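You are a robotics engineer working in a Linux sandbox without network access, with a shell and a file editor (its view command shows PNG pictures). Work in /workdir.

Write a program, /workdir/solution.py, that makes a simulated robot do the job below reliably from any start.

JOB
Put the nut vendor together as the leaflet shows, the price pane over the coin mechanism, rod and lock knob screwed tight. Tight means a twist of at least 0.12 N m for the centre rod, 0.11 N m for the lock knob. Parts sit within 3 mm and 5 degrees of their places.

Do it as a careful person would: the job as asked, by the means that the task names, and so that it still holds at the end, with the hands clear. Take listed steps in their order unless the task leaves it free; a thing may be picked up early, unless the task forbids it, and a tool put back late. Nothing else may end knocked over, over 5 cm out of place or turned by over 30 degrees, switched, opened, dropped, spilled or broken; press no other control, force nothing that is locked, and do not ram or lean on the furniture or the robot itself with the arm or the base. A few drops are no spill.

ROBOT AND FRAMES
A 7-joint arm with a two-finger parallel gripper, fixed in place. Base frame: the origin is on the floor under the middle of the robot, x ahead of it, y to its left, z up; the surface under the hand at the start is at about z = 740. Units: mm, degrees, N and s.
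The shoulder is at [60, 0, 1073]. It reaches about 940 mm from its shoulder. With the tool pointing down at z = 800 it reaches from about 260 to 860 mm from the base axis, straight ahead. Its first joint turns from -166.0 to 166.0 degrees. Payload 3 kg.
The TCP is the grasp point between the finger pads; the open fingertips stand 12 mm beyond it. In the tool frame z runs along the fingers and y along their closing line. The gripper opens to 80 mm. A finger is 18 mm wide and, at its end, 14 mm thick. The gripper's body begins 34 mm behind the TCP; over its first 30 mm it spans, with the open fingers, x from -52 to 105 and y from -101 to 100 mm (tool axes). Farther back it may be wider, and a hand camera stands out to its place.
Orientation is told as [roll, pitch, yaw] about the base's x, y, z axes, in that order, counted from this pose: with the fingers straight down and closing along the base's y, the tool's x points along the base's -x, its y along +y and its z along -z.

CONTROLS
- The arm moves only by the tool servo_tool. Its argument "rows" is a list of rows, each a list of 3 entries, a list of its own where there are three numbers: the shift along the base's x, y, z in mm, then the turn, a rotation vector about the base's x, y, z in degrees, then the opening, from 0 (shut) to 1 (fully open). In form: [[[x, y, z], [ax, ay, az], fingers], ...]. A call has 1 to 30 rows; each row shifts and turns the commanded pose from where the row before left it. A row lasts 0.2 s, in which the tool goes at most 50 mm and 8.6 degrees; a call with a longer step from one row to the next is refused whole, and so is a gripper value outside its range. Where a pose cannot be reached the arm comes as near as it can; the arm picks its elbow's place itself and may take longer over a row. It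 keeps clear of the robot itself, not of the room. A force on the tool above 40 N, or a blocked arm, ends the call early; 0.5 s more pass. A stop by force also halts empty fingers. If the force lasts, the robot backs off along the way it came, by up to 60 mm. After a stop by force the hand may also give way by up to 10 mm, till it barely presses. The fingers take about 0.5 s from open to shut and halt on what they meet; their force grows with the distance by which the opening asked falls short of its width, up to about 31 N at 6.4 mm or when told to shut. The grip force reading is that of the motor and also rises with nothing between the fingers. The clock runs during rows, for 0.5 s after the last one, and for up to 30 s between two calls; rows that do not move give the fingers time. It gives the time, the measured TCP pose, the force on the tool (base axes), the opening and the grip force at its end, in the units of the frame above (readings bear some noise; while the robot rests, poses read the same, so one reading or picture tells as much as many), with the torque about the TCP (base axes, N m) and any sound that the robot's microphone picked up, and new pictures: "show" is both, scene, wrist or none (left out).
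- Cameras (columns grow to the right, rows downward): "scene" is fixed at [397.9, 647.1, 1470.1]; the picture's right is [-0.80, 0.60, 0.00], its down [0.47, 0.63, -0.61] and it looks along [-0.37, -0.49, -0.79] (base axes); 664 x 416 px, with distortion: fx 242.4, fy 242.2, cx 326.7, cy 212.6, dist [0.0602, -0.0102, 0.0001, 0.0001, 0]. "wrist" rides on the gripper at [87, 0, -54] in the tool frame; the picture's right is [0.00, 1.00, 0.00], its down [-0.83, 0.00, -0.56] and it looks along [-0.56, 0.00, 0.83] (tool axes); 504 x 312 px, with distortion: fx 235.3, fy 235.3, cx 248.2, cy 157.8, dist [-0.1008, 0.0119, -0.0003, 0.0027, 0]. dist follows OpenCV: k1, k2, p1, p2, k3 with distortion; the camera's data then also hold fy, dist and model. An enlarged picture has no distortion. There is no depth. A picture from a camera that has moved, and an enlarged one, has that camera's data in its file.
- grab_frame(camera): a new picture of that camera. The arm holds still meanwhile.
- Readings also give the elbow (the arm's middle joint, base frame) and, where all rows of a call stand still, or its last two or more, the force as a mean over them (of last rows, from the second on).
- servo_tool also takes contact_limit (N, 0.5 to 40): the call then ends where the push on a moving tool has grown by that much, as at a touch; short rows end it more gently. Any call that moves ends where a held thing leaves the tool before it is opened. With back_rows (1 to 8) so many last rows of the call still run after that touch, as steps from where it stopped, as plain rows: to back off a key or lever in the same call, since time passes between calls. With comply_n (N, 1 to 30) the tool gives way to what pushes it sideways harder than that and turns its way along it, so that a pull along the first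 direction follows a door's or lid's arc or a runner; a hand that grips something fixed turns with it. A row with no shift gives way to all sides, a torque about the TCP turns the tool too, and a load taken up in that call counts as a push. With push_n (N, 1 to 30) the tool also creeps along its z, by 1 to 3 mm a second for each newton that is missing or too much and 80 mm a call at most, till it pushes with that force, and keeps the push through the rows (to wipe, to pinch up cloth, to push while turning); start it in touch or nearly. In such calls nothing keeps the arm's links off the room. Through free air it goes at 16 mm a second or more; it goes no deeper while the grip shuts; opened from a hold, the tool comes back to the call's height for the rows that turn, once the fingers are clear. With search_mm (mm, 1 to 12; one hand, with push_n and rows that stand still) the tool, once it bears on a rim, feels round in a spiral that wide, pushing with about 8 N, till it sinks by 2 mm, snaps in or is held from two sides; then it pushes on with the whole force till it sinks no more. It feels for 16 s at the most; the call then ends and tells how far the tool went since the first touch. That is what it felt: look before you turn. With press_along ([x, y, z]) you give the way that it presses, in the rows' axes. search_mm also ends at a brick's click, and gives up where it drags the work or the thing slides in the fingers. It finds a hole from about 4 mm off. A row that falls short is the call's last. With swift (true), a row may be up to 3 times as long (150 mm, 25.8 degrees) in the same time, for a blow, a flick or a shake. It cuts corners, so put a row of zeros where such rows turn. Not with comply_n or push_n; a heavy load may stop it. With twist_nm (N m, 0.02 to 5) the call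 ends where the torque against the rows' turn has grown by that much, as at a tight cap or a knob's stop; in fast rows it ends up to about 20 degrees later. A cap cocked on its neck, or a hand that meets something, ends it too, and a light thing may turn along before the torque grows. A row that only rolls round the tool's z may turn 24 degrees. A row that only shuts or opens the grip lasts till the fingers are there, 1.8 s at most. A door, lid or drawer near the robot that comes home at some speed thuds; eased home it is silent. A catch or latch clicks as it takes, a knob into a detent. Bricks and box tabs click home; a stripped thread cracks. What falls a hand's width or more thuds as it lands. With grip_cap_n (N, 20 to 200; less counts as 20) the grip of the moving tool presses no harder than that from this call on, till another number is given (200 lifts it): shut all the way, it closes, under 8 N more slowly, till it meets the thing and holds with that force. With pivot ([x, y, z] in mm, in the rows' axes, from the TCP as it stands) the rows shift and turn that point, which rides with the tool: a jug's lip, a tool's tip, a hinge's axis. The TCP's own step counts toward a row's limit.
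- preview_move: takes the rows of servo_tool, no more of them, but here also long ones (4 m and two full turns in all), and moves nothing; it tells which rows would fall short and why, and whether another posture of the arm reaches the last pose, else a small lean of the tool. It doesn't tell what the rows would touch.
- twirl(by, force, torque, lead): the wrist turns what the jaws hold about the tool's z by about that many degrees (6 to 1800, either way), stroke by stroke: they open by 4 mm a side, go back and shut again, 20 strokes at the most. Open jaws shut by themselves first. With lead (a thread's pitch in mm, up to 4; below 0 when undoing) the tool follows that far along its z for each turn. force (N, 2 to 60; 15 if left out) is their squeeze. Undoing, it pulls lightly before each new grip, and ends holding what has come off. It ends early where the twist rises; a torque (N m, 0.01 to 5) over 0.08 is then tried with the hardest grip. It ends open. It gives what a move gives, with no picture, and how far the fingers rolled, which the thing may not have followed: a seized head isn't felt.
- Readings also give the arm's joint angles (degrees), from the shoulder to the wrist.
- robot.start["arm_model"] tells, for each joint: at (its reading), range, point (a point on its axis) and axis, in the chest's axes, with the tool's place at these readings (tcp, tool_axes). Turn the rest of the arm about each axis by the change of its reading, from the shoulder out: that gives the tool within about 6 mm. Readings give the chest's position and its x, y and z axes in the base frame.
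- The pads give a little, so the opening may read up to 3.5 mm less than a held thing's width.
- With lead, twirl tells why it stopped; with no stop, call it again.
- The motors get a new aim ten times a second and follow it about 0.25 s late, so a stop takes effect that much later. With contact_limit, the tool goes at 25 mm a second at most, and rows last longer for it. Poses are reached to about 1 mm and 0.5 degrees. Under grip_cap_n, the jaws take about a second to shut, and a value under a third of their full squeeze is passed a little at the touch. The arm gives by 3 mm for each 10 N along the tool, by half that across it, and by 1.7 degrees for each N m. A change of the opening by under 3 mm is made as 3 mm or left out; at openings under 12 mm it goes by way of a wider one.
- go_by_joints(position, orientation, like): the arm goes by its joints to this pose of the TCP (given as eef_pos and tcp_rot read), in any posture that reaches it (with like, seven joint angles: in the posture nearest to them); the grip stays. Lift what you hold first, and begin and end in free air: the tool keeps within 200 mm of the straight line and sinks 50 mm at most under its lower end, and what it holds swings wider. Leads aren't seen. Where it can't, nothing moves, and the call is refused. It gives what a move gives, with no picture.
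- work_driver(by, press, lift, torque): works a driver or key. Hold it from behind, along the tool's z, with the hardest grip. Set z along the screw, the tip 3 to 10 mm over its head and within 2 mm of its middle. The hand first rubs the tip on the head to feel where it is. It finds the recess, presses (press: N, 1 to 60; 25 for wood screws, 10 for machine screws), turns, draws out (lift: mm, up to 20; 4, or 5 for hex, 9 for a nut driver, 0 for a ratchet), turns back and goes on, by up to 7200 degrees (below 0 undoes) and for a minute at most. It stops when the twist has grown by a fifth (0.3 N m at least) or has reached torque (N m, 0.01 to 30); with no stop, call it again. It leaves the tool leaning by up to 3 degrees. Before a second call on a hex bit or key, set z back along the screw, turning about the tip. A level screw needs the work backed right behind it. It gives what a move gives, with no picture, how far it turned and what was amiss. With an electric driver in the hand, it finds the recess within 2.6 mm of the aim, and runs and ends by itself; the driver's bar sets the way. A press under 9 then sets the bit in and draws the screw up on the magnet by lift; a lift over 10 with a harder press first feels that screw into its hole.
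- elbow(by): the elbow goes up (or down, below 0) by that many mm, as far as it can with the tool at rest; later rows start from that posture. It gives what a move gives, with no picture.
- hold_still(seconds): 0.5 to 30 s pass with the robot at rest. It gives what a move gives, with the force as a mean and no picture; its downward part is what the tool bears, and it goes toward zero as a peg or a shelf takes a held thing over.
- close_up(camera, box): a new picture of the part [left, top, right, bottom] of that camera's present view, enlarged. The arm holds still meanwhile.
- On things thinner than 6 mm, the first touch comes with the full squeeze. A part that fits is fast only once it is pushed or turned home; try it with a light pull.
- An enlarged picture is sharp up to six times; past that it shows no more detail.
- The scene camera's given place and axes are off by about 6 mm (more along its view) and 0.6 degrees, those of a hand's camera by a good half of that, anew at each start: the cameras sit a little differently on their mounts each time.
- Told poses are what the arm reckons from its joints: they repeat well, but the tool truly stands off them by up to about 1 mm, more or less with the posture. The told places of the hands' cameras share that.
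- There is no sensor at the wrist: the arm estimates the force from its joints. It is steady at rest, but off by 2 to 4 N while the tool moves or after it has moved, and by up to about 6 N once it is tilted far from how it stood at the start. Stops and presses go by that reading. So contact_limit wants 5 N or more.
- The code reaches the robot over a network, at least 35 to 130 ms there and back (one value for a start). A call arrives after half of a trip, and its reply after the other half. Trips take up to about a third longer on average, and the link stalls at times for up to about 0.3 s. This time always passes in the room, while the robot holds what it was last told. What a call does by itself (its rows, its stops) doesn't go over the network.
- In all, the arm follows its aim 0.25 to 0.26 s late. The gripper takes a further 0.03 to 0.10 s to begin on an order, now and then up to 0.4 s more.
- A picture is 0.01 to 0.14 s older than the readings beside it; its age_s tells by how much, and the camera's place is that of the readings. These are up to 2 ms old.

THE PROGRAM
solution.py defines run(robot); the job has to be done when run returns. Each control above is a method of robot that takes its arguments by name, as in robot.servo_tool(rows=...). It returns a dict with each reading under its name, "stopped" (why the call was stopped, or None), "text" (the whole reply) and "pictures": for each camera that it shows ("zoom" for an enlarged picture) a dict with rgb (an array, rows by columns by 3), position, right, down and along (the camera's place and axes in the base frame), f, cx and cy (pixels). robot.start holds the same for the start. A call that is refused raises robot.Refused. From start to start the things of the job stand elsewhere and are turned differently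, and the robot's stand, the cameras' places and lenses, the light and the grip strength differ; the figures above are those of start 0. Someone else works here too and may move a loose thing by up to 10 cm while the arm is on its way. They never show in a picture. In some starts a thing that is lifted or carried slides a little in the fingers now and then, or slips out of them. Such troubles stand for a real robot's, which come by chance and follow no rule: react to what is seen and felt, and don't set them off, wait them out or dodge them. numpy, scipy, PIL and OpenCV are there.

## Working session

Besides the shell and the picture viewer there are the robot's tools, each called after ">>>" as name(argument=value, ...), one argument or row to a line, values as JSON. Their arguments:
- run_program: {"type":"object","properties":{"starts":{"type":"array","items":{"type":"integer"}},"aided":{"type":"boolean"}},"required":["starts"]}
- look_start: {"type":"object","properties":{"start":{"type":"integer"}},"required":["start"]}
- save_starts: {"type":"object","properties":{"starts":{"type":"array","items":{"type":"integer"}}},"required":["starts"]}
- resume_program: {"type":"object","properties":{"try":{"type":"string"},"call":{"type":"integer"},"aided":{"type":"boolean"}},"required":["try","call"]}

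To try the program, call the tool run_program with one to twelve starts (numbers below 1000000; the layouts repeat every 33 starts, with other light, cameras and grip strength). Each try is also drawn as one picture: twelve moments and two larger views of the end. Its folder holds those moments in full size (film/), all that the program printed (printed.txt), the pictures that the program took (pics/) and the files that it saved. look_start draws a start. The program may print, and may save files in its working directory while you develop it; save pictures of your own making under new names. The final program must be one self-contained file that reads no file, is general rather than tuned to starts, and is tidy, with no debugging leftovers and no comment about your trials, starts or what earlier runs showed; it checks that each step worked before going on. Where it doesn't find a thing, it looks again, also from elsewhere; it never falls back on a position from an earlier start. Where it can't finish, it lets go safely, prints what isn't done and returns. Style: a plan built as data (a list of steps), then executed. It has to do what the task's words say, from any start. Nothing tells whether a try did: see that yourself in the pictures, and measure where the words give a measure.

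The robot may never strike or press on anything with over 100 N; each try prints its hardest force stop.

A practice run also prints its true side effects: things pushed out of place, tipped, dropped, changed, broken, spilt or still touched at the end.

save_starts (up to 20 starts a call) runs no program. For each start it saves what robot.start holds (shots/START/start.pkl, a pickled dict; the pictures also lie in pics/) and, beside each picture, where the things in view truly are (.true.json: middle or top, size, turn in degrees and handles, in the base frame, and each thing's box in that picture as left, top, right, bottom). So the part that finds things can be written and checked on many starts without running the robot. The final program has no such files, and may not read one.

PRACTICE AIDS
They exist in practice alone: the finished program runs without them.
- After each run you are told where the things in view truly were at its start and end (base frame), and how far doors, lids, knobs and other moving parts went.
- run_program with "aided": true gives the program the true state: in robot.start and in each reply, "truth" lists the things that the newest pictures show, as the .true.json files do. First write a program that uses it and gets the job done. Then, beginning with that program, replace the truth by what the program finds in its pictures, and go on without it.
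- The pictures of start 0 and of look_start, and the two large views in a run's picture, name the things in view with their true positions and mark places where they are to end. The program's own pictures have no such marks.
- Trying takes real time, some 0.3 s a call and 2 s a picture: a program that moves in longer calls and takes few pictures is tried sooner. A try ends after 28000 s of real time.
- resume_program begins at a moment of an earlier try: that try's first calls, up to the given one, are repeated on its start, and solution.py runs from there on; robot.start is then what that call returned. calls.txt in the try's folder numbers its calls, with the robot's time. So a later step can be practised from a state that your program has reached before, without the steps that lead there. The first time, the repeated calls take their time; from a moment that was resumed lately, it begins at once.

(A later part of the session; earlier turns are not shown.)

```bash
cd /workdir && cat dev/p4_arm.py dev/p6_grasp.py
```

```text
# ---------------------------------------------------------------- the arm

DOWN = np.diag([-1.0, 1.0, -1.0])
SHOULDER = np.array([60.0, 0.0, 1073.0])
NEAREST, FARTHEST = 222, 713
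WRIST = 56.0


class Trouble(Exception):
    """A step did not go as it should."""


def tool_pose(at, yaw, tilt=0.0):
    """Fingers down at that yaw; a tilt above 0 raises the camera's side."""
    return frame(turn((0, 0, yaw)) @ turn((0, tilt, 0)) @ DOWN, at)


def bearing(point):
    return np.degrees(np.arctan2(point[1], point[0] - SHOULDER[0]))


def radius(point):
    return np.hypot(point[0] - SHOULDER[0], point[1])


def heading(T):
    return np.degrees(np.arctan2(-T[0, 1], T[1, 1]))


def twist(T):
    """The tool's yaw against the arm's bearing, counted within the last joint's range."""
    return wrap(heading(T) - bearing(T[:3, 3]) - 45) + 45


def stretch(T):
    """The distance from the shoulder to the wrist that the pose takes."""
    d = T[:3, 3] - 207 * T[:3, 2] - SHOULDER
    along = d @ T[:3, 2]
    return np.hypot(norm(d - along * T[:3, 2]) - 88, along)


def wrist_balls(T):
    """The middles of balls of the radius WRIST that wrap the wrist and the forearm's end."""
    axis = T[:3, 2]
    top = T[:3, 3] - 207 * axis
    left = unit(np.cross(top - SHOULDER, axis))
    wrist = top - 88 * np.cross(axis, left)
    back = unit(UP - unit((wrist - SHOULDER) * (1, 1, 0)))
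    return np.array([top, *[wrist + aside * left + along * back for aside, along in ((0, 0), (40, 0), (78, 0), (78, 70), (50, 150))]])


def reachable(T):
    return NEAREST < stretch(T) < FARTHEST and -108 < twist(T) < 198


def farther(T, by=2.0):
    """T, shifted away from the arm's foot."""
    return shifted(T, by * unit((T[:3, 3] - SHOULDER) * (1, 1, 0)))


def within_reach(T):
    """T, drawn in toward the arm's foot or pushed out from it as far as it has to be."""
    while stretch(T) > FARTHEST and radius(T[:3, 3]) > 300:
        T = farther(T, -2)
    while stretch(T) < NEAREST:
        T = farther(T)
    return T


def sweep(A, B, pace):
    """Poses from A to B round the arm's foot, turning the way that the wrist allows."""
    ends = [np.array([radius(T[:3, 3]), bearing(T[:3, 3]), T[2, 3], twist(T)]) for T in (A, B)]
    leans = [Rotation.from_matrix(turn((0, 0, -heading(T))) @ T[:3, :3] @ DOWN).as_rotvec(degrees=True) for T in (A, B)]
    d = ends[1] - ends[0]
    length = norm(np.array([d[0], np.radians(d[1]) * max(ends[0][0], ends[1][0]), d[2]]))
    n = int(max(length / 42, norm(np.r_[d[1] + d[3], leans[1] - leans[0]]) / 7.7) / pace) + 1
    out = []
    for share in np.arange(1, n + 1) / n:
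        r, b, z, t = ends[0] + share * d
        lean = leans[0] + share * (leans[1] - leans[0])
        out.append(frame(turn((0, 0, b + t)) @ turn(lean) @ DOWN,
                         (SHOULDER[0] + r * np.cos(np.radians(b)), r * np.sin(np.radians(b)), z)))
    return out


def line(A, B, step=40.0):
    """Poses from A to B on a straight line."""
    move = np.r_[B[:3, 3] - A[:3, 3], turn_between(A, B)]
    n = int(max(norm(move[:3]) / step, norm(move[3:]) / min(7.8, step))) + 1
    return [nudged(A, move * k / n, A[:3, 3]) for k in range(1, n + 1)]


def eased(start, poses):
    """The poses with a slow first and last row; none if they go nowhere."""
    if norm(poses[-1][:3, 3] - start[:3, 3]) + norm(turn_between(start, poses[-1])) < 0.01:
        return []
    first, last = (np.r_[B[:3, 3] - A[:3, 3], turn_between(A, B)] for A, B in ((start, poses[0]), ([start, *poses][-2], poses[-1])))
    return [nudged(start, 0.3 * first, start[:3, 3]), *poses[:-1], nudged(poses[-1], -0.3 * last, poses[-1][:3, 3]), poses[-1]]


class Arm:
    """Keeps the measured pose and the commanded one, and turns poses into rows."""

    def __init__(self, robot):
        self.robot, self.opening = robot, 80.0
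        self.read(robot.start)
        self.aim = self.pose

    def read(self, reply):
        self.reply = reply
        self.pose = frame(Rotation.from_euler("xyz", reply["tcp_rot"], degrees=True).as_matrix() @ DOWN, reply["eef_pos"])
        self.width, self.force, self.joints = reply["width"], np.array(reply["force"]), reply["joint angles"]
        return reply["stopped"]

    @property
    def at(self):
        return self.pose[:3, 3]

    def rows(self, poses):
        return [[(B[:3, 3] - A[:3, 3]).tolist(), turn_between(A, B).tolist(), self.opening / 80]
                for A, B in zip([self.aim, *poses], poses)]

    def follow(self, poses, **options):
        """Goes through the poses; gives the reason if it was stopped."""
        for k in range(0, len(poses), 30):
            stopped = self.read(self.robot.servo_tool(rows=self.rows(poses[k:k + 30]), **options))
            self.aim = poses[k:k + 30][-1]
            if stopped or "push_n" in options or norm(self.at - self.aim[:3, 3]) > 8:
                self.aim = self.pose
                return stopped
        return None

    def move(self, T, step=40.0, **options):
        return self.follow(line(self.aim, T, step), **options)

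    def shift(self, by, step=40.0, **options):
        return self.move(shifted(self.aim, by), step, **options)

    def roll(self, by, step=7.8, **options):
        return self.move(nudged(self.aim, np.r_[0, 0, 0, by * UP], self.aim[:3, 3]), step, **options)

    def fingers(self, opening, **options):
        self.opening = float(np.clip(opening, 0, 80))
        self.follow([self.aim], **options)

    def twirl(self, by, squeeze, torque, pitch):
        """Screws a part on; gives whether the twist rose to the torque."""
        stopped = self.read(self.robot.twirl(by=by, force=squeeze, torque=torque, lead=pitch))
        self.aim, self.opening = self.pose, self.width
        return "rose to the torque" in (stopped or "")

    def wound_up(self, limit):
        """Whether the elbow has drifted to one side by more than the limit, or the wrist is past its working range."""
        drift = np.abs([self.joints[0] - bearing(self.at), self.joints[2]]).max()
        return drift > limit or not -114 < twist(self.pose) < 204 or abs(self.joints[6] + twist(self.pose)) > 120

    def unwind(self, T):
        """Goes by the joints to a pose in free air, with the elbow straight up; in stages, if that is too wide a swing."""
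        angles = Rotation.from_matrix(T[:3, :3] @ DOWN).as_euler("xyz", degrees=True).tolist()
        usual = np.array([bearing(T[:3, 3]), 0, 0, 120, 0, 60, -twist(T)])
        share = 1.0
        for _ in range(8):
            try:
                like = self.joints + share * (usual - self.joints)
                self.read(self.robot.go_by_joints(position=T[:3, 3].tolist(), orientation=angles, like=like.tolist()))
            except self.robot.Refused:
                share /= 2
                continue
            self.aim = self.pose
            if share == 1:
                return
            share = 1.0

    def error(self, T, point=(0, 0, 0)):
        """The shift of a point of the tool, and the turn, that are missing to the pose T."""
        return np.r_[apply(T, point) - apply(self.pose, point), turn_between(self.pose, T)]

    def corrected(self, T):
        """The aim that should bring the tool to T, given how far it now lags its aim."""
        return nudged(T, self.error(self.aim), T[:3, 3])

    def land(self, T, point=(0, 0, 0)):
        """Brings a point of the tool exactly to where the pose T has it.

        The joints stick on very small moves, so each correction comes down from a little hop.
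        """
        for k in range(12):
            error = self.error(T, point)
            if norm(error[:2]) <= 0.25 + 0.025 * k and abs(error[2]) <= 1.0 and norm(error[3:]) <= 0.5 + 0.02 * k:
                break
            aim = nudged(self.aim, max(0.35, 0.9 - 0.25 * k) * error, apply(self.aim, point))
            stopped = self.follow([*line(self.aim, shifted(aim, 5 * UP)), shifted(aim, 2.5 * UP), aim])
            if stopped:
                return stopped
        return None


# ---------------------------------------------------------------- choosing a grasp

ANY = tuple(np.arange(7.5, 360, 15))
TILTS = (0, 8, -8, 16, -16, 22, -22, 28, -28, 31, 34, -34, 37, 40, -40, 46, 52)
HOVER = 45.0

# at: the TCP on the part; yaws: the tool's yaws there; spare: how much wider than the part the fingers open
# skew: how far the fingers come down askew on a thin wall, which turns to them as they close
Grip = namedtuple("Grip", "at yaws width spare skew", defaults=(0,))

GRIPS = {
    MECHANISM.name: [Grip((0, -1.8, 49.3), (0, 180), 8.5, 14), Grip((0, 0, 40), (90, 270), 59.7, 14)],
    DRAWER.name: [Grip((0, 0, 66), (90, 270), 4, 16), Grip((0, 0, 46), (0, 180), 40.3, 14)],
    DECK.name: [Grip((x, y, 24.5), yaws, 23.9, 11) for x, y, yaws in ((53, 0, (90, 270)), (-53, 0, (90, 270)), (0, 53, (0, 180)))],
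    WHEEL.name: [Grip((0, 0, 27), ANY, 22.2, 14)],
    SLEEVE.name: [Grip((0, 0, 26.5), ANY, 27, 14)],
    COVER.name: [Grip((0, -28, 17), (90, 270), 3.4, 16)],
    ROD.name: [Grip((0, 0, 80), ANY, 16, 12)],
    POST.name: [Grip((0, 0, 107), (0, 90, 180, 270), 13.8, 12)],
    PANE.name: [Grip((0, 0, 89), (0, 180), 3, 15)],
    PRICE_PANE.name: [Grip((0, 0, 89), (0, 180), 3, 15)],
    LID.name: [Grip((0, 0, 23), (0, 90, 180, 270), 39.3, 14)],
    KNOB.name: [Grip((0, 0, 15), ANY, 27, 14)],
}


def skewed(kind, offsets=(0,)):
    """Variants of a part's first grip, askew and off its middle."""
    grip = GRIPS[kind.name][0]
    return [grip._replace(at=(x, *grip.at[1:]), spare=grip.spare + 32 * np.tan(np.radians(abs(skew))), skew=skew)
            for x in offsets for skew in (0, -22, 22, -45, 45) if x or skew]


# grips that only serve to move a part on the table
MAKESHIFTS = {
    MECHANISM.name: skewed(MECHANISM, (0, -16, 16)),
    DRAWER.name: skewed(DRAWER),
    COVER.name: [Grip((0, -28, 17), (0, 180), 21.2, 12), *skewed(COVER)],
    LID.name: [Grip((0, 0, 23), ANY, 39.3, 14)],
    KNOB.name: [Grip((0, 0, 21), ANY, 27, 14)],
}

# pick, tool: the tool's pose on the part before and after the fingers close
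# turn: the part's yaw on its seat; early: how far above the seat it is let go
Grasp = namedtuple("Grasp", "cost grip pick tool turn early")


def grips_of(kind, makeshift):
    return GRIPS[kind.name] + (MAKESHIFTS.get(kind.name, []) if makeshift else [])


def grip_pose(grip, yaw, tilt):
    """The tool's pose on the part; tilted fingers reach no lower than upright ones."""
    T = tool_pose(grip.at, yaw, tilt)
    return shifted(T, (grip.at[2] - 11.5 - apply(T, [(-9, 0, 11.5), (9, 0, 11.5)])[:, 2].min()) * UP)


def release_opening(grip):
    return max(grip.width + 9, 12.5)


def clearance(T, opening, items, pads=True):
    """The least distance from the hand at T to the shapes and the table; below 0 if they meet.

    The wrist's distance counts for less, as its place is known only roughly.
    """
    fingers, balls = finger_shape(round(opening), pads), wrist_balls(T)
    tips = apply(T, np.vstack([p.corners for p in (*PALM.prisms, *fingers.prisms)]))
    least, drops = tips[:, 2].min() - TABLE, np.array([0, 1, 2, 4, 8])
    for shape, place in items:
        back = inv(place)
        least = min(least, (shape.distance(apply(back, balls)) - WRIST - 10) / 4)
        q = apply(back, tips)
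        if least > 0 and (q.min(0) < shape.high + 12).all() and (q.max(0) > shape.low - 12).all():
            rims = apply(inv(back @ T), shape.rims)
            sunk = shape.holds(np.vstack([q - drop * UP for drop in drops])).reshape(len(drops), -1).any(1)
            least = min(least, PALM.distance(rims), fingers.distance(rims), *(drops[sunk] - 1))
    return least


def strain(T, rise):
    """How awkward the arm is at T and `rise` above it; infinite if it cannot get there."""
    if not (reachable(T) and reachable(shifted(T, rise * UP))):
        return np.inf
    return max(0, stretch(T) - 670, 270 - stretch(T)) / 8 + max(0, abs(twist(T) - 45) - 110) / 12 + abs(twist(T)) / 150


def crowding(gap):
    return np.inf if gap < 0.4 else 6 / (gap + 1) if gap < 12 else 0.0


def room_to_take(kind, start, grip, tool, others):
    """The open hand's clearance from the part itself and from the others."""
    T, opening = start @ tool, grip.width + grip.spare
    return min(clearance(T, opening, [(kind.shape, start)], pads=False), clearance(T, opening, others))


def takeable(kind, start, others, spare=0):
    """Whether some grasp picks the part up, with that much room and reach to spare."""
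    tools = ((grip, grip_pose(grip, yaw + grip.skew, tilt)) for tilt in TILTS for grip in grips_of(kind, True) for yaw in grip.yaws)
    return any(strain(farther(start, 2 * spare) @ tool, HOVER) < np.inf
               and crowding(room_to_take(kind, start, grip, tool, others) - spare) < np.inf for grip, tool in tools)


def choose_grasp(kind, start, seat, entry, others, shunned=()):
    """The easiest grasp with which a part can be both taken at `start` and brought to its seat, or None."""
    options = []
    for grip in grips_of(kind, makeshift=not entry):
        for yaw, tilt in itertools.product(grip.yaws, TILTS):
            tool = grip_pose(grip, yaw, tilt)
            taking = strain(start @ grip_pose(grip, yaw + grip.skew, tilt), HOVER) + abs(tilt) / 5 + max(0, -tilt) / 10
            taking += 4 * (grip not in GRIPS[kind.name]) + abs(grip.skew) / 10
            taking += 8 * sum(norm(turn_between(tool, old)) < 40 for old in shunned)
            for turned in np.arange(0, 360, kind.period or 15) if taking < np.inf else ():
                cost = taking + strain(seat @ pose(yaw=turned) @ tool, entry + 15)
                options.append((cost, grip, yaw, tilt, turned))

    @functools.lru_cache(maxsize=None)
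    def at_pick(grip, yaw, tilt):
        return crowding(room_to_take(kind, start, grip, grip_pose(grip, yaw + grip.skew, tilt), others))

    @functools.lru_cache(maxsize=None)
    def at_seat(grip, yaw, tilt, turned):
        T = seat @ pose(yaw=turned) @ grip_pose(grip, yaw, tilt)
        cheapest = (np.inf, 0)
        for early in (0, 1, 2, 4, 7, 10):
            if early <= 0.3 * entry and 1.5 * early < cheapest[0]:
                gap = clearance(shifted(T, early * UP), release_opening(grip), others)
                cheapest = min(cheapest, (crowding(gap) + 1.5 * early, early))
        return cheapest

    best = None
    for cost, grip, yaw, tilt, turned in sorted(options):
        if cost >= (best.cost if best else np.inf):
            break
        if at_pick(grip, yaw, tilt) < np.inf:
            same = (grip, (yaw + turned) % 360, tilt, 0) if grip.yaws is ANY else (grip, yaw, tilt, turned)
            placing, early = at_seat(*same)
            cost += at_pick(grip, yaw, tilt) + placing
            if cost < (best.cost if best else np.inf):
                best = Grasp(cost, grip, grip_pose(grip, yaw + grip.skew, tilt), grip_pose(grip, yaw, tilt), turned, early)
    return best
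```

```bash
cd /workdir && cat dev/p5_bench.py
```

```text
# ---------------------------------------------------------------- finding things

CELL = 4.0


def colour_classes(view):
    """Masks of the picture's colours, judged against the green of the table."""
    log = np.log(np.maximum(view.smooth, 0) + 4)
    green = log[..., 1] - (log[..., 0] + log[..., 2]) / 2
    table = (green > 0.11) & (green < 0.27) & (np.abs(log[..., 0] - log[..., 2]) < 0.28)
    if table.mean() < 0.03:
        return None
    log = log - np.median(log[table], 0)
    a, b, light = log[..., 0] - log[..., 1], log[..., 2] - log[..., 1], log.max(-1)
    plain = (a > 0.075) & (a < 0.33) & (b > 0.02) & (b < 0.35)
    return {"table": (np.abs(a) < 0.08) & (np.abs(b) < 0.08),
            "red": (a > 0.38) & (b > -0.1) & (b < 0.3),
            "orange": (b < -0.42) & (a > 0.3 - 0.2 * b),
            "yellow": (b < -0.65) & (a < 0.28 - 0.2 * b),
            "wood": (a > 0.26) & (a < 0.56) & (b < -0.06) & (b > -0.5),
            "blue": (b > 0.3) & (a < 0.08),
            "white": plain & (light > 0.3),
            "paper": plain & (light > -0.05),
            "dark": plain & (light < -0.08),
            "grey": plain | (light < -0.9)}


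def silhouette(view, items):
    """A mask of the pixels that the shapes cover."""
    mask = np.zeros(view.rgb.shape[:2], np.uint8)
    for shape, T in items:
        for prism in shape.prisms:
            if not prism.cut:
                pixels = np.clip(view.project(apply(T, prism.corners)), -3000, 3000)
                cv2.fillConvexPoly(mask, cv2.convexHull(np.round(pixels).astype(np.int32)), 1)
    return cv2.dilate(mask, np.ones((5, 5), np.uint8)) > 0


def largest_patch(mask, opening):
    """The convex outline (cells) of a mask's largest piece."""
    mask = cv2.morphologyEx(mask.astype(np.uint8), cv2.MORPH_OPEN, np.ones((opening, opening), np.uint8))
    contours = cv2.findContours(mask, cv2.RETR_EXTERNAL, cv2.CHAIN_APPROX_SIMPLE)[0]
    return cv2.convexHull(max(contours, key=cv2.contourArea)) if contours else None


class Chart:
    """What wide views show, laid out on a level grid round the robot."""

    ORIGIN, SIZE = np.array([-500.0, -1100.0]), (420, 550)

    def __init__(self, views, table=None):
        self.views = [(view, classes) for view, classes in zip(views, map(colour_classes, views)) if classes]
        self.xy = self.ORIGIN + CELL * np.stack(np.meshgrid(*map(np.arange, self.SIZE)), -1)
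        self.table = table
        if table is None:
            self.table = np.zeros(self.xy.shape[:2], np.uint8)
            outline = largest_patch(self.layer("table", 0) > 0.4, 7)
            if outline is not None:
                cv2.fillConvexPoly(self.table, outline, 1)

    def layer(self, colour, height, others=()):
        """How surely each cell shows the colour at that height, leaving out what the others hide."""
        points = np.dstack([self.xy, np.full(self.xy.shape[:2], TABLE + height)])
        total, weight = np.zeros((2, *points.shape[:2]))
        for view, classes in self.views:
            free = ~silhouette(view, [*view.screens, *others])
            pair = np.dstack([classes[colour] & free, free]).astype(np.float32)
            got = cv2.remap(pair, view.project(points).astype(np.float32), None, cv2.INTER_LINEAR)
            steep = unit(view.eye - points)[..., 2] ** 4
            total, weight = total + steep * got[..., 0], weight + steep * got[..., 1]
        return (total / (weight + 0.01)).astype(np.float32)

    def on_table(self, point):
        cell = np.round((point[:2] - self.ORIGIN) / CELL).astype(int)
        return (cell >= 0).all() and (cell < self.SIZE).all() and self.table[cell[1], cell[0]] > 0

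    def candidates(self, kind, others, level, count=7):
        """Rough poses at which the colours suggest such a part, the likeliest first."""
        width, length, middle, height = kind.patch
        layer = self.layer(kind.colour, level - TABLE + height, others) * cv2.erode(self.table, np.ones((7, 7), np.uint8))
        half = int(np.hypot(width, length) / 2 / CELL) + 5
        offsets = CELL * np.stack(np.meshgrid(*[np.arange(-half, half + 1)] * 2), -1)
        yaws = np.arange(0, 90 if width == length else 180, 10)
        scores = []
        for yaw in yaws:
            beyond = (np.abs(offsets @ pose(yaw=yaw)[:2, :2]) - (width / 2, length / 2)).max(-1)
            inside, ring = beyond <= 0, (beyond > 2) & (beyond < 16)
            scores.append(cv2.filter2D(layer, -1, inside / inside.sum() - 0.7 * ring / ring.sum()))
        best, yaw = np.max(scores, 0), yaws[np.argmax(scores, 0)]
        best[norm(self.xy - SHOULDER[:2]) > 930] = 0
        for shape, T in others:
            if shape is LEAFLET.shape:
                best[(np.abs((self.xy - T[:2, 3]) @ T[:2, :2] - shape.middle[:2]) < (shape.high - shape.middle)[:2] + 25).all(-1)] = 0
        for _ in range(count):
            cell = np.unravel_index(best.argmax(), best.shape)
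            if best[cell] < 0.08:
                return
            yield pose(*self.xy[cell], level, yaw[cell]) @ pose(0, -middle)
            best[norm(self.xy - self.xy[cell]) < 20 + 0.5 * max(width, length)] = 0

    def leaflet(self):
        """The pose of the leaflet's lower edge: the side of the largest sheet that faces the robot."""
        paper = ((self.layer("paper", 0) > 0.45) & (self.table > 0)).astype(np.uint8)
        outline = largest_patch(cv2.morphologyEx(paper, cv2.MORPH_CLOSE, np.ones((3, 3), np.uint8)), 3)
        if outline is None:
            return None
        corners = self.ORIGIN + CELL * cv2.approxPolyDP(outline, 3, True)[:, 0]
        sides = [((a + b) / 2, b - a) for a, b in zip(corners, np.roll(corners, -1, 0))]
        middle, along = max(sides, key=lambda side: np.linalg.det([side[1], unit(side[0] - SHOULDER[:2])]))
        return pose(*middle, TABLE, np.degrees(np.arctan2(along[1], along[0]))) if norm(along) > 200 else None


class Thing:
    """A part, where it stood at first and is now believed to be, the level on which it stands and what it stands in."""

    def __init__(self, kind, T, level=TABLE, carrier=None):
        self.kind, self.shape, self.first = kind, kind.shape, T
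        self.pose, self.level, self.carrier = T, level, carrier

    @property
    def root(self):
        return self.carrier.root if self.carrier else self

    @property
    def middle(self):
        return apply(self.pose, self.shape.middle)

    @property
    def corners(self):
        return apply(self.pose, self.shape.corners)


def ring_pose(r, angle, z, tilt):
    return tool_pose((SHOULDER[0] + r * np.cos(np.radians(angle)), r * np.sin(np.radians(angle)), z), angle, tilt)


class Bench:
    """The arm, its camera and all that is known of the things on the table."""

    def __init__(self, robot):
        self.robot, self.arm = robot, Arm(robot)
        self.lens = robot.start["pictures"]["wrist"]
        self.camera = inv(self.arm.pose) @ View(self.lens).told
        self.mount = np.eye(4)
        self.things, self.chart = [], None
        self.held, self.in_hand = None, None

    def all(self, kind):
        return [thing for thing in self.things if thing.kind is kind]

    def others(self, *left_out):
        """Shapes and poses of the things, but for the given ones."""
        if self.held:
            self.held.pose = self.arm.pose @ self.in_hand
        return [(thing.shape, thing.pose) for thing in self.things if thing not in left_out]

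    def relocate(self, thing, T):
        """Notes a thing's new pose; what stands in it goes along."""
        for rider in self.things:
            if rider.carrier is thing:
                self.relocate(rider, T @ inv(thing.pose) @ rider.pose)
        thing.pose = T

    @contextlib.contextmanager
    def supposing(self):
        """Lets things be moved in thought; afterwards they are noted where they were."""
        noted = [(thing.pose, thing.level, thing.carrier) for thing in self.things]
        try:
            yield
        finally:
            for thing, state in zip(self.things, noted):
                thing.pose, thing.level, thing.carrier = state

    # ------------------------------------------------------------ moving

    def headroom(self, T):
        """How far the tool must rise from T to pass well over everything."""
        fingers = apply(T, finger_shape(round(self.arm.opening)).corners)
        pieces = [fingers, *[apply(T, prism.corners) for prism in PALM.prisms]]
        pieces += [middle + WRIST * np.vstack([np.eye(3), -np.eye(3)]) for middle in wrist_balls(T)]
        if self.held:
            pieces.append(apply(T @ self.in_hand, self.held.shape.corners))
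        rise = TABLE + 25 - min(piece[:, 2].min() for piece in pieces)
        for shape, place in self.others(self.held):
            back = inv(place)
            for piece in pieces:
                q = apply(back, piece)
                under = ((q.min(0) - 15 < shape.highs) & (q.max(0) + 15 > shape.lows))[:, :2].all(1)
                if under.any():
                    rise = max(rise, shape.highs[under, 2].max() + 18 - q[:, 2].min())
        return rise

    def route(self, goal):
        """Poses that lead up, over everything on the way, and down to the goal; a load climbs only where it must."""
        start = self.arm.aim
        pace, climb = (0.7, 22) if self.held else (1, 0)
        gain = max(0, goal[2, 3] - start[2, 3])
        path = [start, *sweep(start, shifted(goal, (start[2, 3] - goal[2, 3]) * UP), pace)]
        needs = [max(z + self.headroom(within_reach(shifted(T, z * UP))) for z in {0, gain}) for T in path[1:]]
        needs = np.maximum.accumulate([0, *needs, gain])
        rises = [(needs[k + 1:] - climb * np.arange(len(path) - k)).max() for k in range(len(path))]
        path = [within_reach(shifted(T, rise * UP)) for T, rise in zip(path, rises)]
        across = [T for A, B in zip(path, path[1:]) for T in line(A, B, 49)]
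        poses = []
        for leg in (line(start, path[0]), across, line(path[-1], goal)):
            poses += eased((poses or [start])[-1], leg)
        return poses

    def unwind(self):
        """Rises well over everything and brings the joints back to their usual posture."""
        arm = self.arm
        clear = shifted(arm.aim, max(0, self.headroom(arm.aim)) * UP)
        high = shifted(arm.aim, (TABLE + (500 if self.held else 420) - arm.aim[2, 3]) * UP)
        high = farther(high, np.clip(radius(arm.at), 400, 600) - radius(arm.at))
        arm.follow(eased(arm.aim, [*line(arm.aim, within_reach(clear)), *line(within_reach(clear), high)]))
        arm.unwind(nudged(high, np.r_[0, 0, 0, (45 - twist(high)) * UP], high[:3, 3]))

    def travel(self, goal):
        """Goes to the goal; if the arm falls short, it tries once more from its usual posture."""
        arm = self.arm
        for unwinding in (arm.wound_up(80 if self.held else 35), True):
            if unwinding:
                self.unwind()
            stopped = arm.follow(self.route(goal))
            if stopped:
                raise Trouble(f"the arm was stopped on its way ({stopped})")
            if norm(arm.error(goal)) < 6:
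                return
        raise Trouble("the arm cannot get to its goal")

    def aimed(self, point, distance, turned, tilt):
        """The tool's pose whose camera looks at the point from that distance."""
        T = tool_pose((0, 0, 0), bearing(point) + turned, tilt)
        return shifted(T, point - apply(T @ self.camera, (0, 0, distance)))

    def overlook(self, point, turned=0):
        """Goes high over the point, to see it from as straight above as the arm allows."""
        poses = [self.aimed(point, (TABLE + 420 - point[2]) / np.cos(np.radians(34 - tilt)), turned, tilt)
                 for tilt in (30, 22, 14, 6, -2, -10)]
        self.travel(within_reach(next((T for T in poses if stretch(T) < 660), poses[-1])))

    # ------------------------------------------------------------ looking

    def pixels(self, points):
        """Where the points lie in the hand camera's plain picture."""
        q = apply(inv(self.arm.pose @ self.camera @ self.mount), points)
        q = q[:, :2] / np.maximum(q[:, 2:], 20)
        square_radius = np.minimum((q ** 2).sum(1, keepdims=True), 2)
        k1, k2 = self.lens["dist"][:2]
        return q * (1 + k1 * square_radius + k2 * square_radius ** 2) * self.lens["f"] + (self.lens["cx"], self.lens["cy"])

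    def picture(self, points=None, margin=8.0):
        """A view from the hand, enlarged so that it just holds the points with a margin (mm)."""
        size = np.array(self.lens["rgb"].shape[1::-1], float)
        middle, half = size / 2, size / 2
        if points is not None:
            around = margin * np.array([(1, 0, 0), (-1, 0, 0), (0, 1, 0), (0, -1, 0)])
            at = np.clip(self.pixels((points[:, None] + around).reshape(-1, 3)), 0, size)
            half = size / 2 * np.clip((np.ptp(at, axis=0) / size).max(), 1 / 6, 1)
            middle = np.clip((at.min(0) + at.max(0)) / 2, half, size - half)
        box = np.clip(np.r_[middle - half, middle + half], 0, np.r_[size, size]).round(1).tolist()
        shot = self.robot.close_up(camera="wrist", box=box)["pictures"]["zoom"]
        return View(shot, self.mount, [(finger_shape(round(self.arm.width)), self.arm.pose)])

    def in_good_view(self, points):
        eye = self.arm.pose @ self.camera
        q = apply(inv(eye), points)
        steep = unit(eye[:3, 3] - points)[:, 2].min() > 0.8
        return steep and q[:, 2].min() > 150 and (np.abs(q[:, :2] / q[:, 2:] + (0, 0.12)) < (0.75, 0.38)).all()

    def inspect(self, kind, rough, others, turned=0):
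        """Takes a close look at a place where such a part may stand."""
        corners = apply(rough, kind.shape.corners)
        if turned or not self.in_good_view(corners):
            self.overlook(corners.mean(0), turned)
        slack = ON_TABLE if self.all(BODY) else UNCALIBRATED
        return match(self.picture(corners, 30), kind, rough, 24, others, any_yaw=True, slack=slack)

    def find(self, kind, chart, others, turned=0, level=TABLE):
        """The pose of such a part among what the chart suggests, or None."""
        for rough in chart.candidates(kind, others, level):
            found = self.inspect(kind, rough, others, turned)
            if found.share >= kind.enough and found.points > 30:
                return found.pose
        return None

    def draw_chart(self, offset=0):
        """Looks over the whole table, from an inner ring of places and then from an outer one."""
        views = []
        way = 1 if bearing(self.arm.at) < 0 else -1
        for angle in way * np.arange(-80, 81, 40) + offset:
            self.travel(ring_pose(400, angle, 1170, 20))
            views.append(self.picture())
        self.chart = Chart(views)
        for angle in way * np.arange(104, -105, -26) + offset:
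            if self.chart.on_table(ring_pose(720, angle, 0, 0)[:3, 3]):
                self.travel(ring_pose(650, angle, 1130, 14))
                views.append(self.picture())
        self.chart = Chart(views)

    def calibrate(self, body):
        """Finds how the camera really sits on the hand, from views of the body from four sides."""
        views = []
        body.pose = upright(body.pose, TABLE)
        for turned, tilt, distance in ((170, 28, 285), (90, 0, 285), (10, -20, 285), (-80, 0, 285), (0, 25, 370)):
            T = self.aimed(body.middle, distance, turned, tilt)
            T = T if reachable(T) else self.aimed(body.middle, distance, turned, tilt / 4 + 8)
            if reachable(T):
                self.travel(within_reach(shifted(T, max(0, self.headroom(T)) * UP)))
                views.append(self.picture(body.corners))
        seen = [match(view, BODY, body.pose, 14, slack=UNCALIBRATED).pose for view in views]

        def mount(values):
            return frame(turn(values[3:6]), values[:3])

        def place(k, values):
            T = shifted(nudged(body.pose, values[6:12], body.middle), values[12 + 3 * k:15 + 3 * k])
            return views[k].pose @ inv(views[k].told @ mount(values)) @ T

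        slack = np.r_[3, 3, 3, 0.3, 0.3, 0.3, ON_TABLE, [0.25] * 3 * len(views)]
        values = np.r_[np.zeros(12), np.ravel([T[:3, 3] - body.pose[:3, 3] for T in seen])]
        items = [(view, body.shape, functools.partial(place, k), ()) for k, view in enumerate(views)]
        values, good, counts = adjust(items, slack, values, (6, 5, 4, 3, 2, 1.5, 1.5))
        if len(views) < 2 or good.sum() < 0.4 * counts.sum():
            raise Trouble("the camera could not be calibrated on the body")
        self.mount, body.pose = mount(values), nudged(body.pose, values[6:12], body.middle)
        for view, _ in self.chart.views:
            view.pose = view.told @ self.mount

    def yellowness(self, pane, views):
        """The share of yellow where a pane at that pose would bear the price label."""
        label = apply(pane, [(x, 0, z) for x in range(-36, 37, 6) for z in range(50, 79, 4)])
        total, weight = 0.0, 0.02
        for view, classes in views:
            at = view.project(label)
            u, v = np.round(at[view.within(at) & ~view.hidden(label)]).astype(int).T
            facing = abs(unit(view.eye - label[0]) @ pane[:3, 1]) * view.scale(label[0]) / len(label)
            total, weight = total + facing * classes["yellow"][v, u].sum(), weight + facing * len(u)
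        return total / weight

    def add(self, kind, T):
        """Notes a thing, and with a rack the parts that stand in it."""
        thing = Thing(kind, T)
        self.things.append(thing)
        if kind is POST_RACK:
            self.things += [Thing(POST, T @ pose(x, y, 5), TABLE + 5, thing) for x, y in POST_HOLES]
            self.things.append(Thing(ROD, T @ pose(*ROD_HOLE, 5), TABLE + 5, thing))
        if kind is PANE_RACK:
            places = sorted((T @ pose(0, y, 5) for y in SLOTS), key=lambda at: -self.yellowness(at, self.chart.views))
            self.things += [Thing(PANE if k else PRICE_PANE, at, TABLE + 5, thing) for k, at in enumerate(places)]
        return thing

    def take_stock(self):
        """Finds all parts; what is missed is looked for again from other places."""
        missing = [BODY, LID, DECK, POST_RACK, PANE_RACK, DRAWER, WHEEL, COVER, SLEEVE, SLEEVE, SLEEVE, MECHANISM, KNOB]
        for offset, turned in ((0, 0), (13, 50), (-9, -50)):
            self.draw_chart(offset)
            leaflet = None if self.all(LEAFLET) else self.chart.leaflet()
            if leaflet is not None:
                self.add(LEAFLET, leaflet)
            for kind in list(missing):
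                T = self.find(kind, self.chart, self.others(), turned)
                if T is not None:
                    missing.remove(kind)
                    thing = self.add(kind, T)
                    if kind is BODY:
                        self.calibrate(thing)
            if not missing:
                return
        raise Trouble("not found: " + ", ".join(kind.name for kind in missing))

    def recheck(self, thing, span=6):
        """Looks at a thing where it should stand and notes its exact pose; False if it is not there, None if it is hidden."""
        view = self.picture(thing.corners, span + 2)
        found = match(view, thing.kind, upright(thing.pose, thing.level), span, self.others(thing))
        if found.points < 40 or (self.held and found.points < 250 and found.share < 0.8):
            return None
        if found.share < thing.kind.enough:
            return False
        self.relocate(thing, found.pose)
        return True

    def locate(self, thing):
        """Makes sure where a thing stands, with a free view of it."""
        self.overlook(thing.middle)
        if not self.recheck(thing, 12):
            self.seek(thing)

    def room(self, thing, T):
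        """The distance from the thing's footprint, were it at T, to the other things on the table; 0 near the table's edge."""
        shape = thing.shape
        if not all(map(self.chart.on_table, apply(T, shape.corners + 25 * np.sign(shape.corners))[::2])):
            return 0
        footprint = apply(T, list(itertools.product(*np.linspace(shape.low, shape.high, 8).T[:2], [1.0])))
        return min(other.shape.distance(apply(inv(other.pose), footprint))
                   for other in self.things if other is not thing and not other.carrier)

    def free_places(self, part):
        """Poses on the table within easy reach where the part has room, near and roomy ones first."""
        grid = itertools.product(range(360, 700, 40), range(-100, 101, 5), (0, 45, 90, 135) if part.kind.period else (0,))
        places = [pose(*ring_pose(r, angle, TABLE, 0)[:3, 3], angle + yaw) for r, angle, yaw in grid]
        rooms = [(self.room(part, T), T) for T in places]
        rooms.sort(key=lambda pair: norm(pair[1][:3, 3] - part.middle) / 10 - min(pair[0], 70))
        return [T for room, T in rooms if room > 12]

    def seek(self, thing):
        """Finds a thing that is not where it stood: near that place, else anywhere on the table."""
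        group = [other for other in self.things if other.root is thing.root]
        for turned in (0, 70, -60, None):
            if turned is None:
                self.draw_chart(7)
            else:
                self.overlook(thing.middle, turned)
            chart = self.chart if turned is None else Chart([self.picture()], self.chart.table)
            T = self.find(thing.kind, chart, self.others(*group), turned or 0, thing.level)
            if T is not None:
                period = thing.kind.period or 1
                T = T @ pose(yaw=period * round((yaw_of(thing.pose) - yaw_of(T)) / period))
                self.relocate(thing.root, T @ inv(thing.pose) @ thing.root.pose)
                return
        raise Trouble(f"the {thing.kind.name} cannot be found")
```

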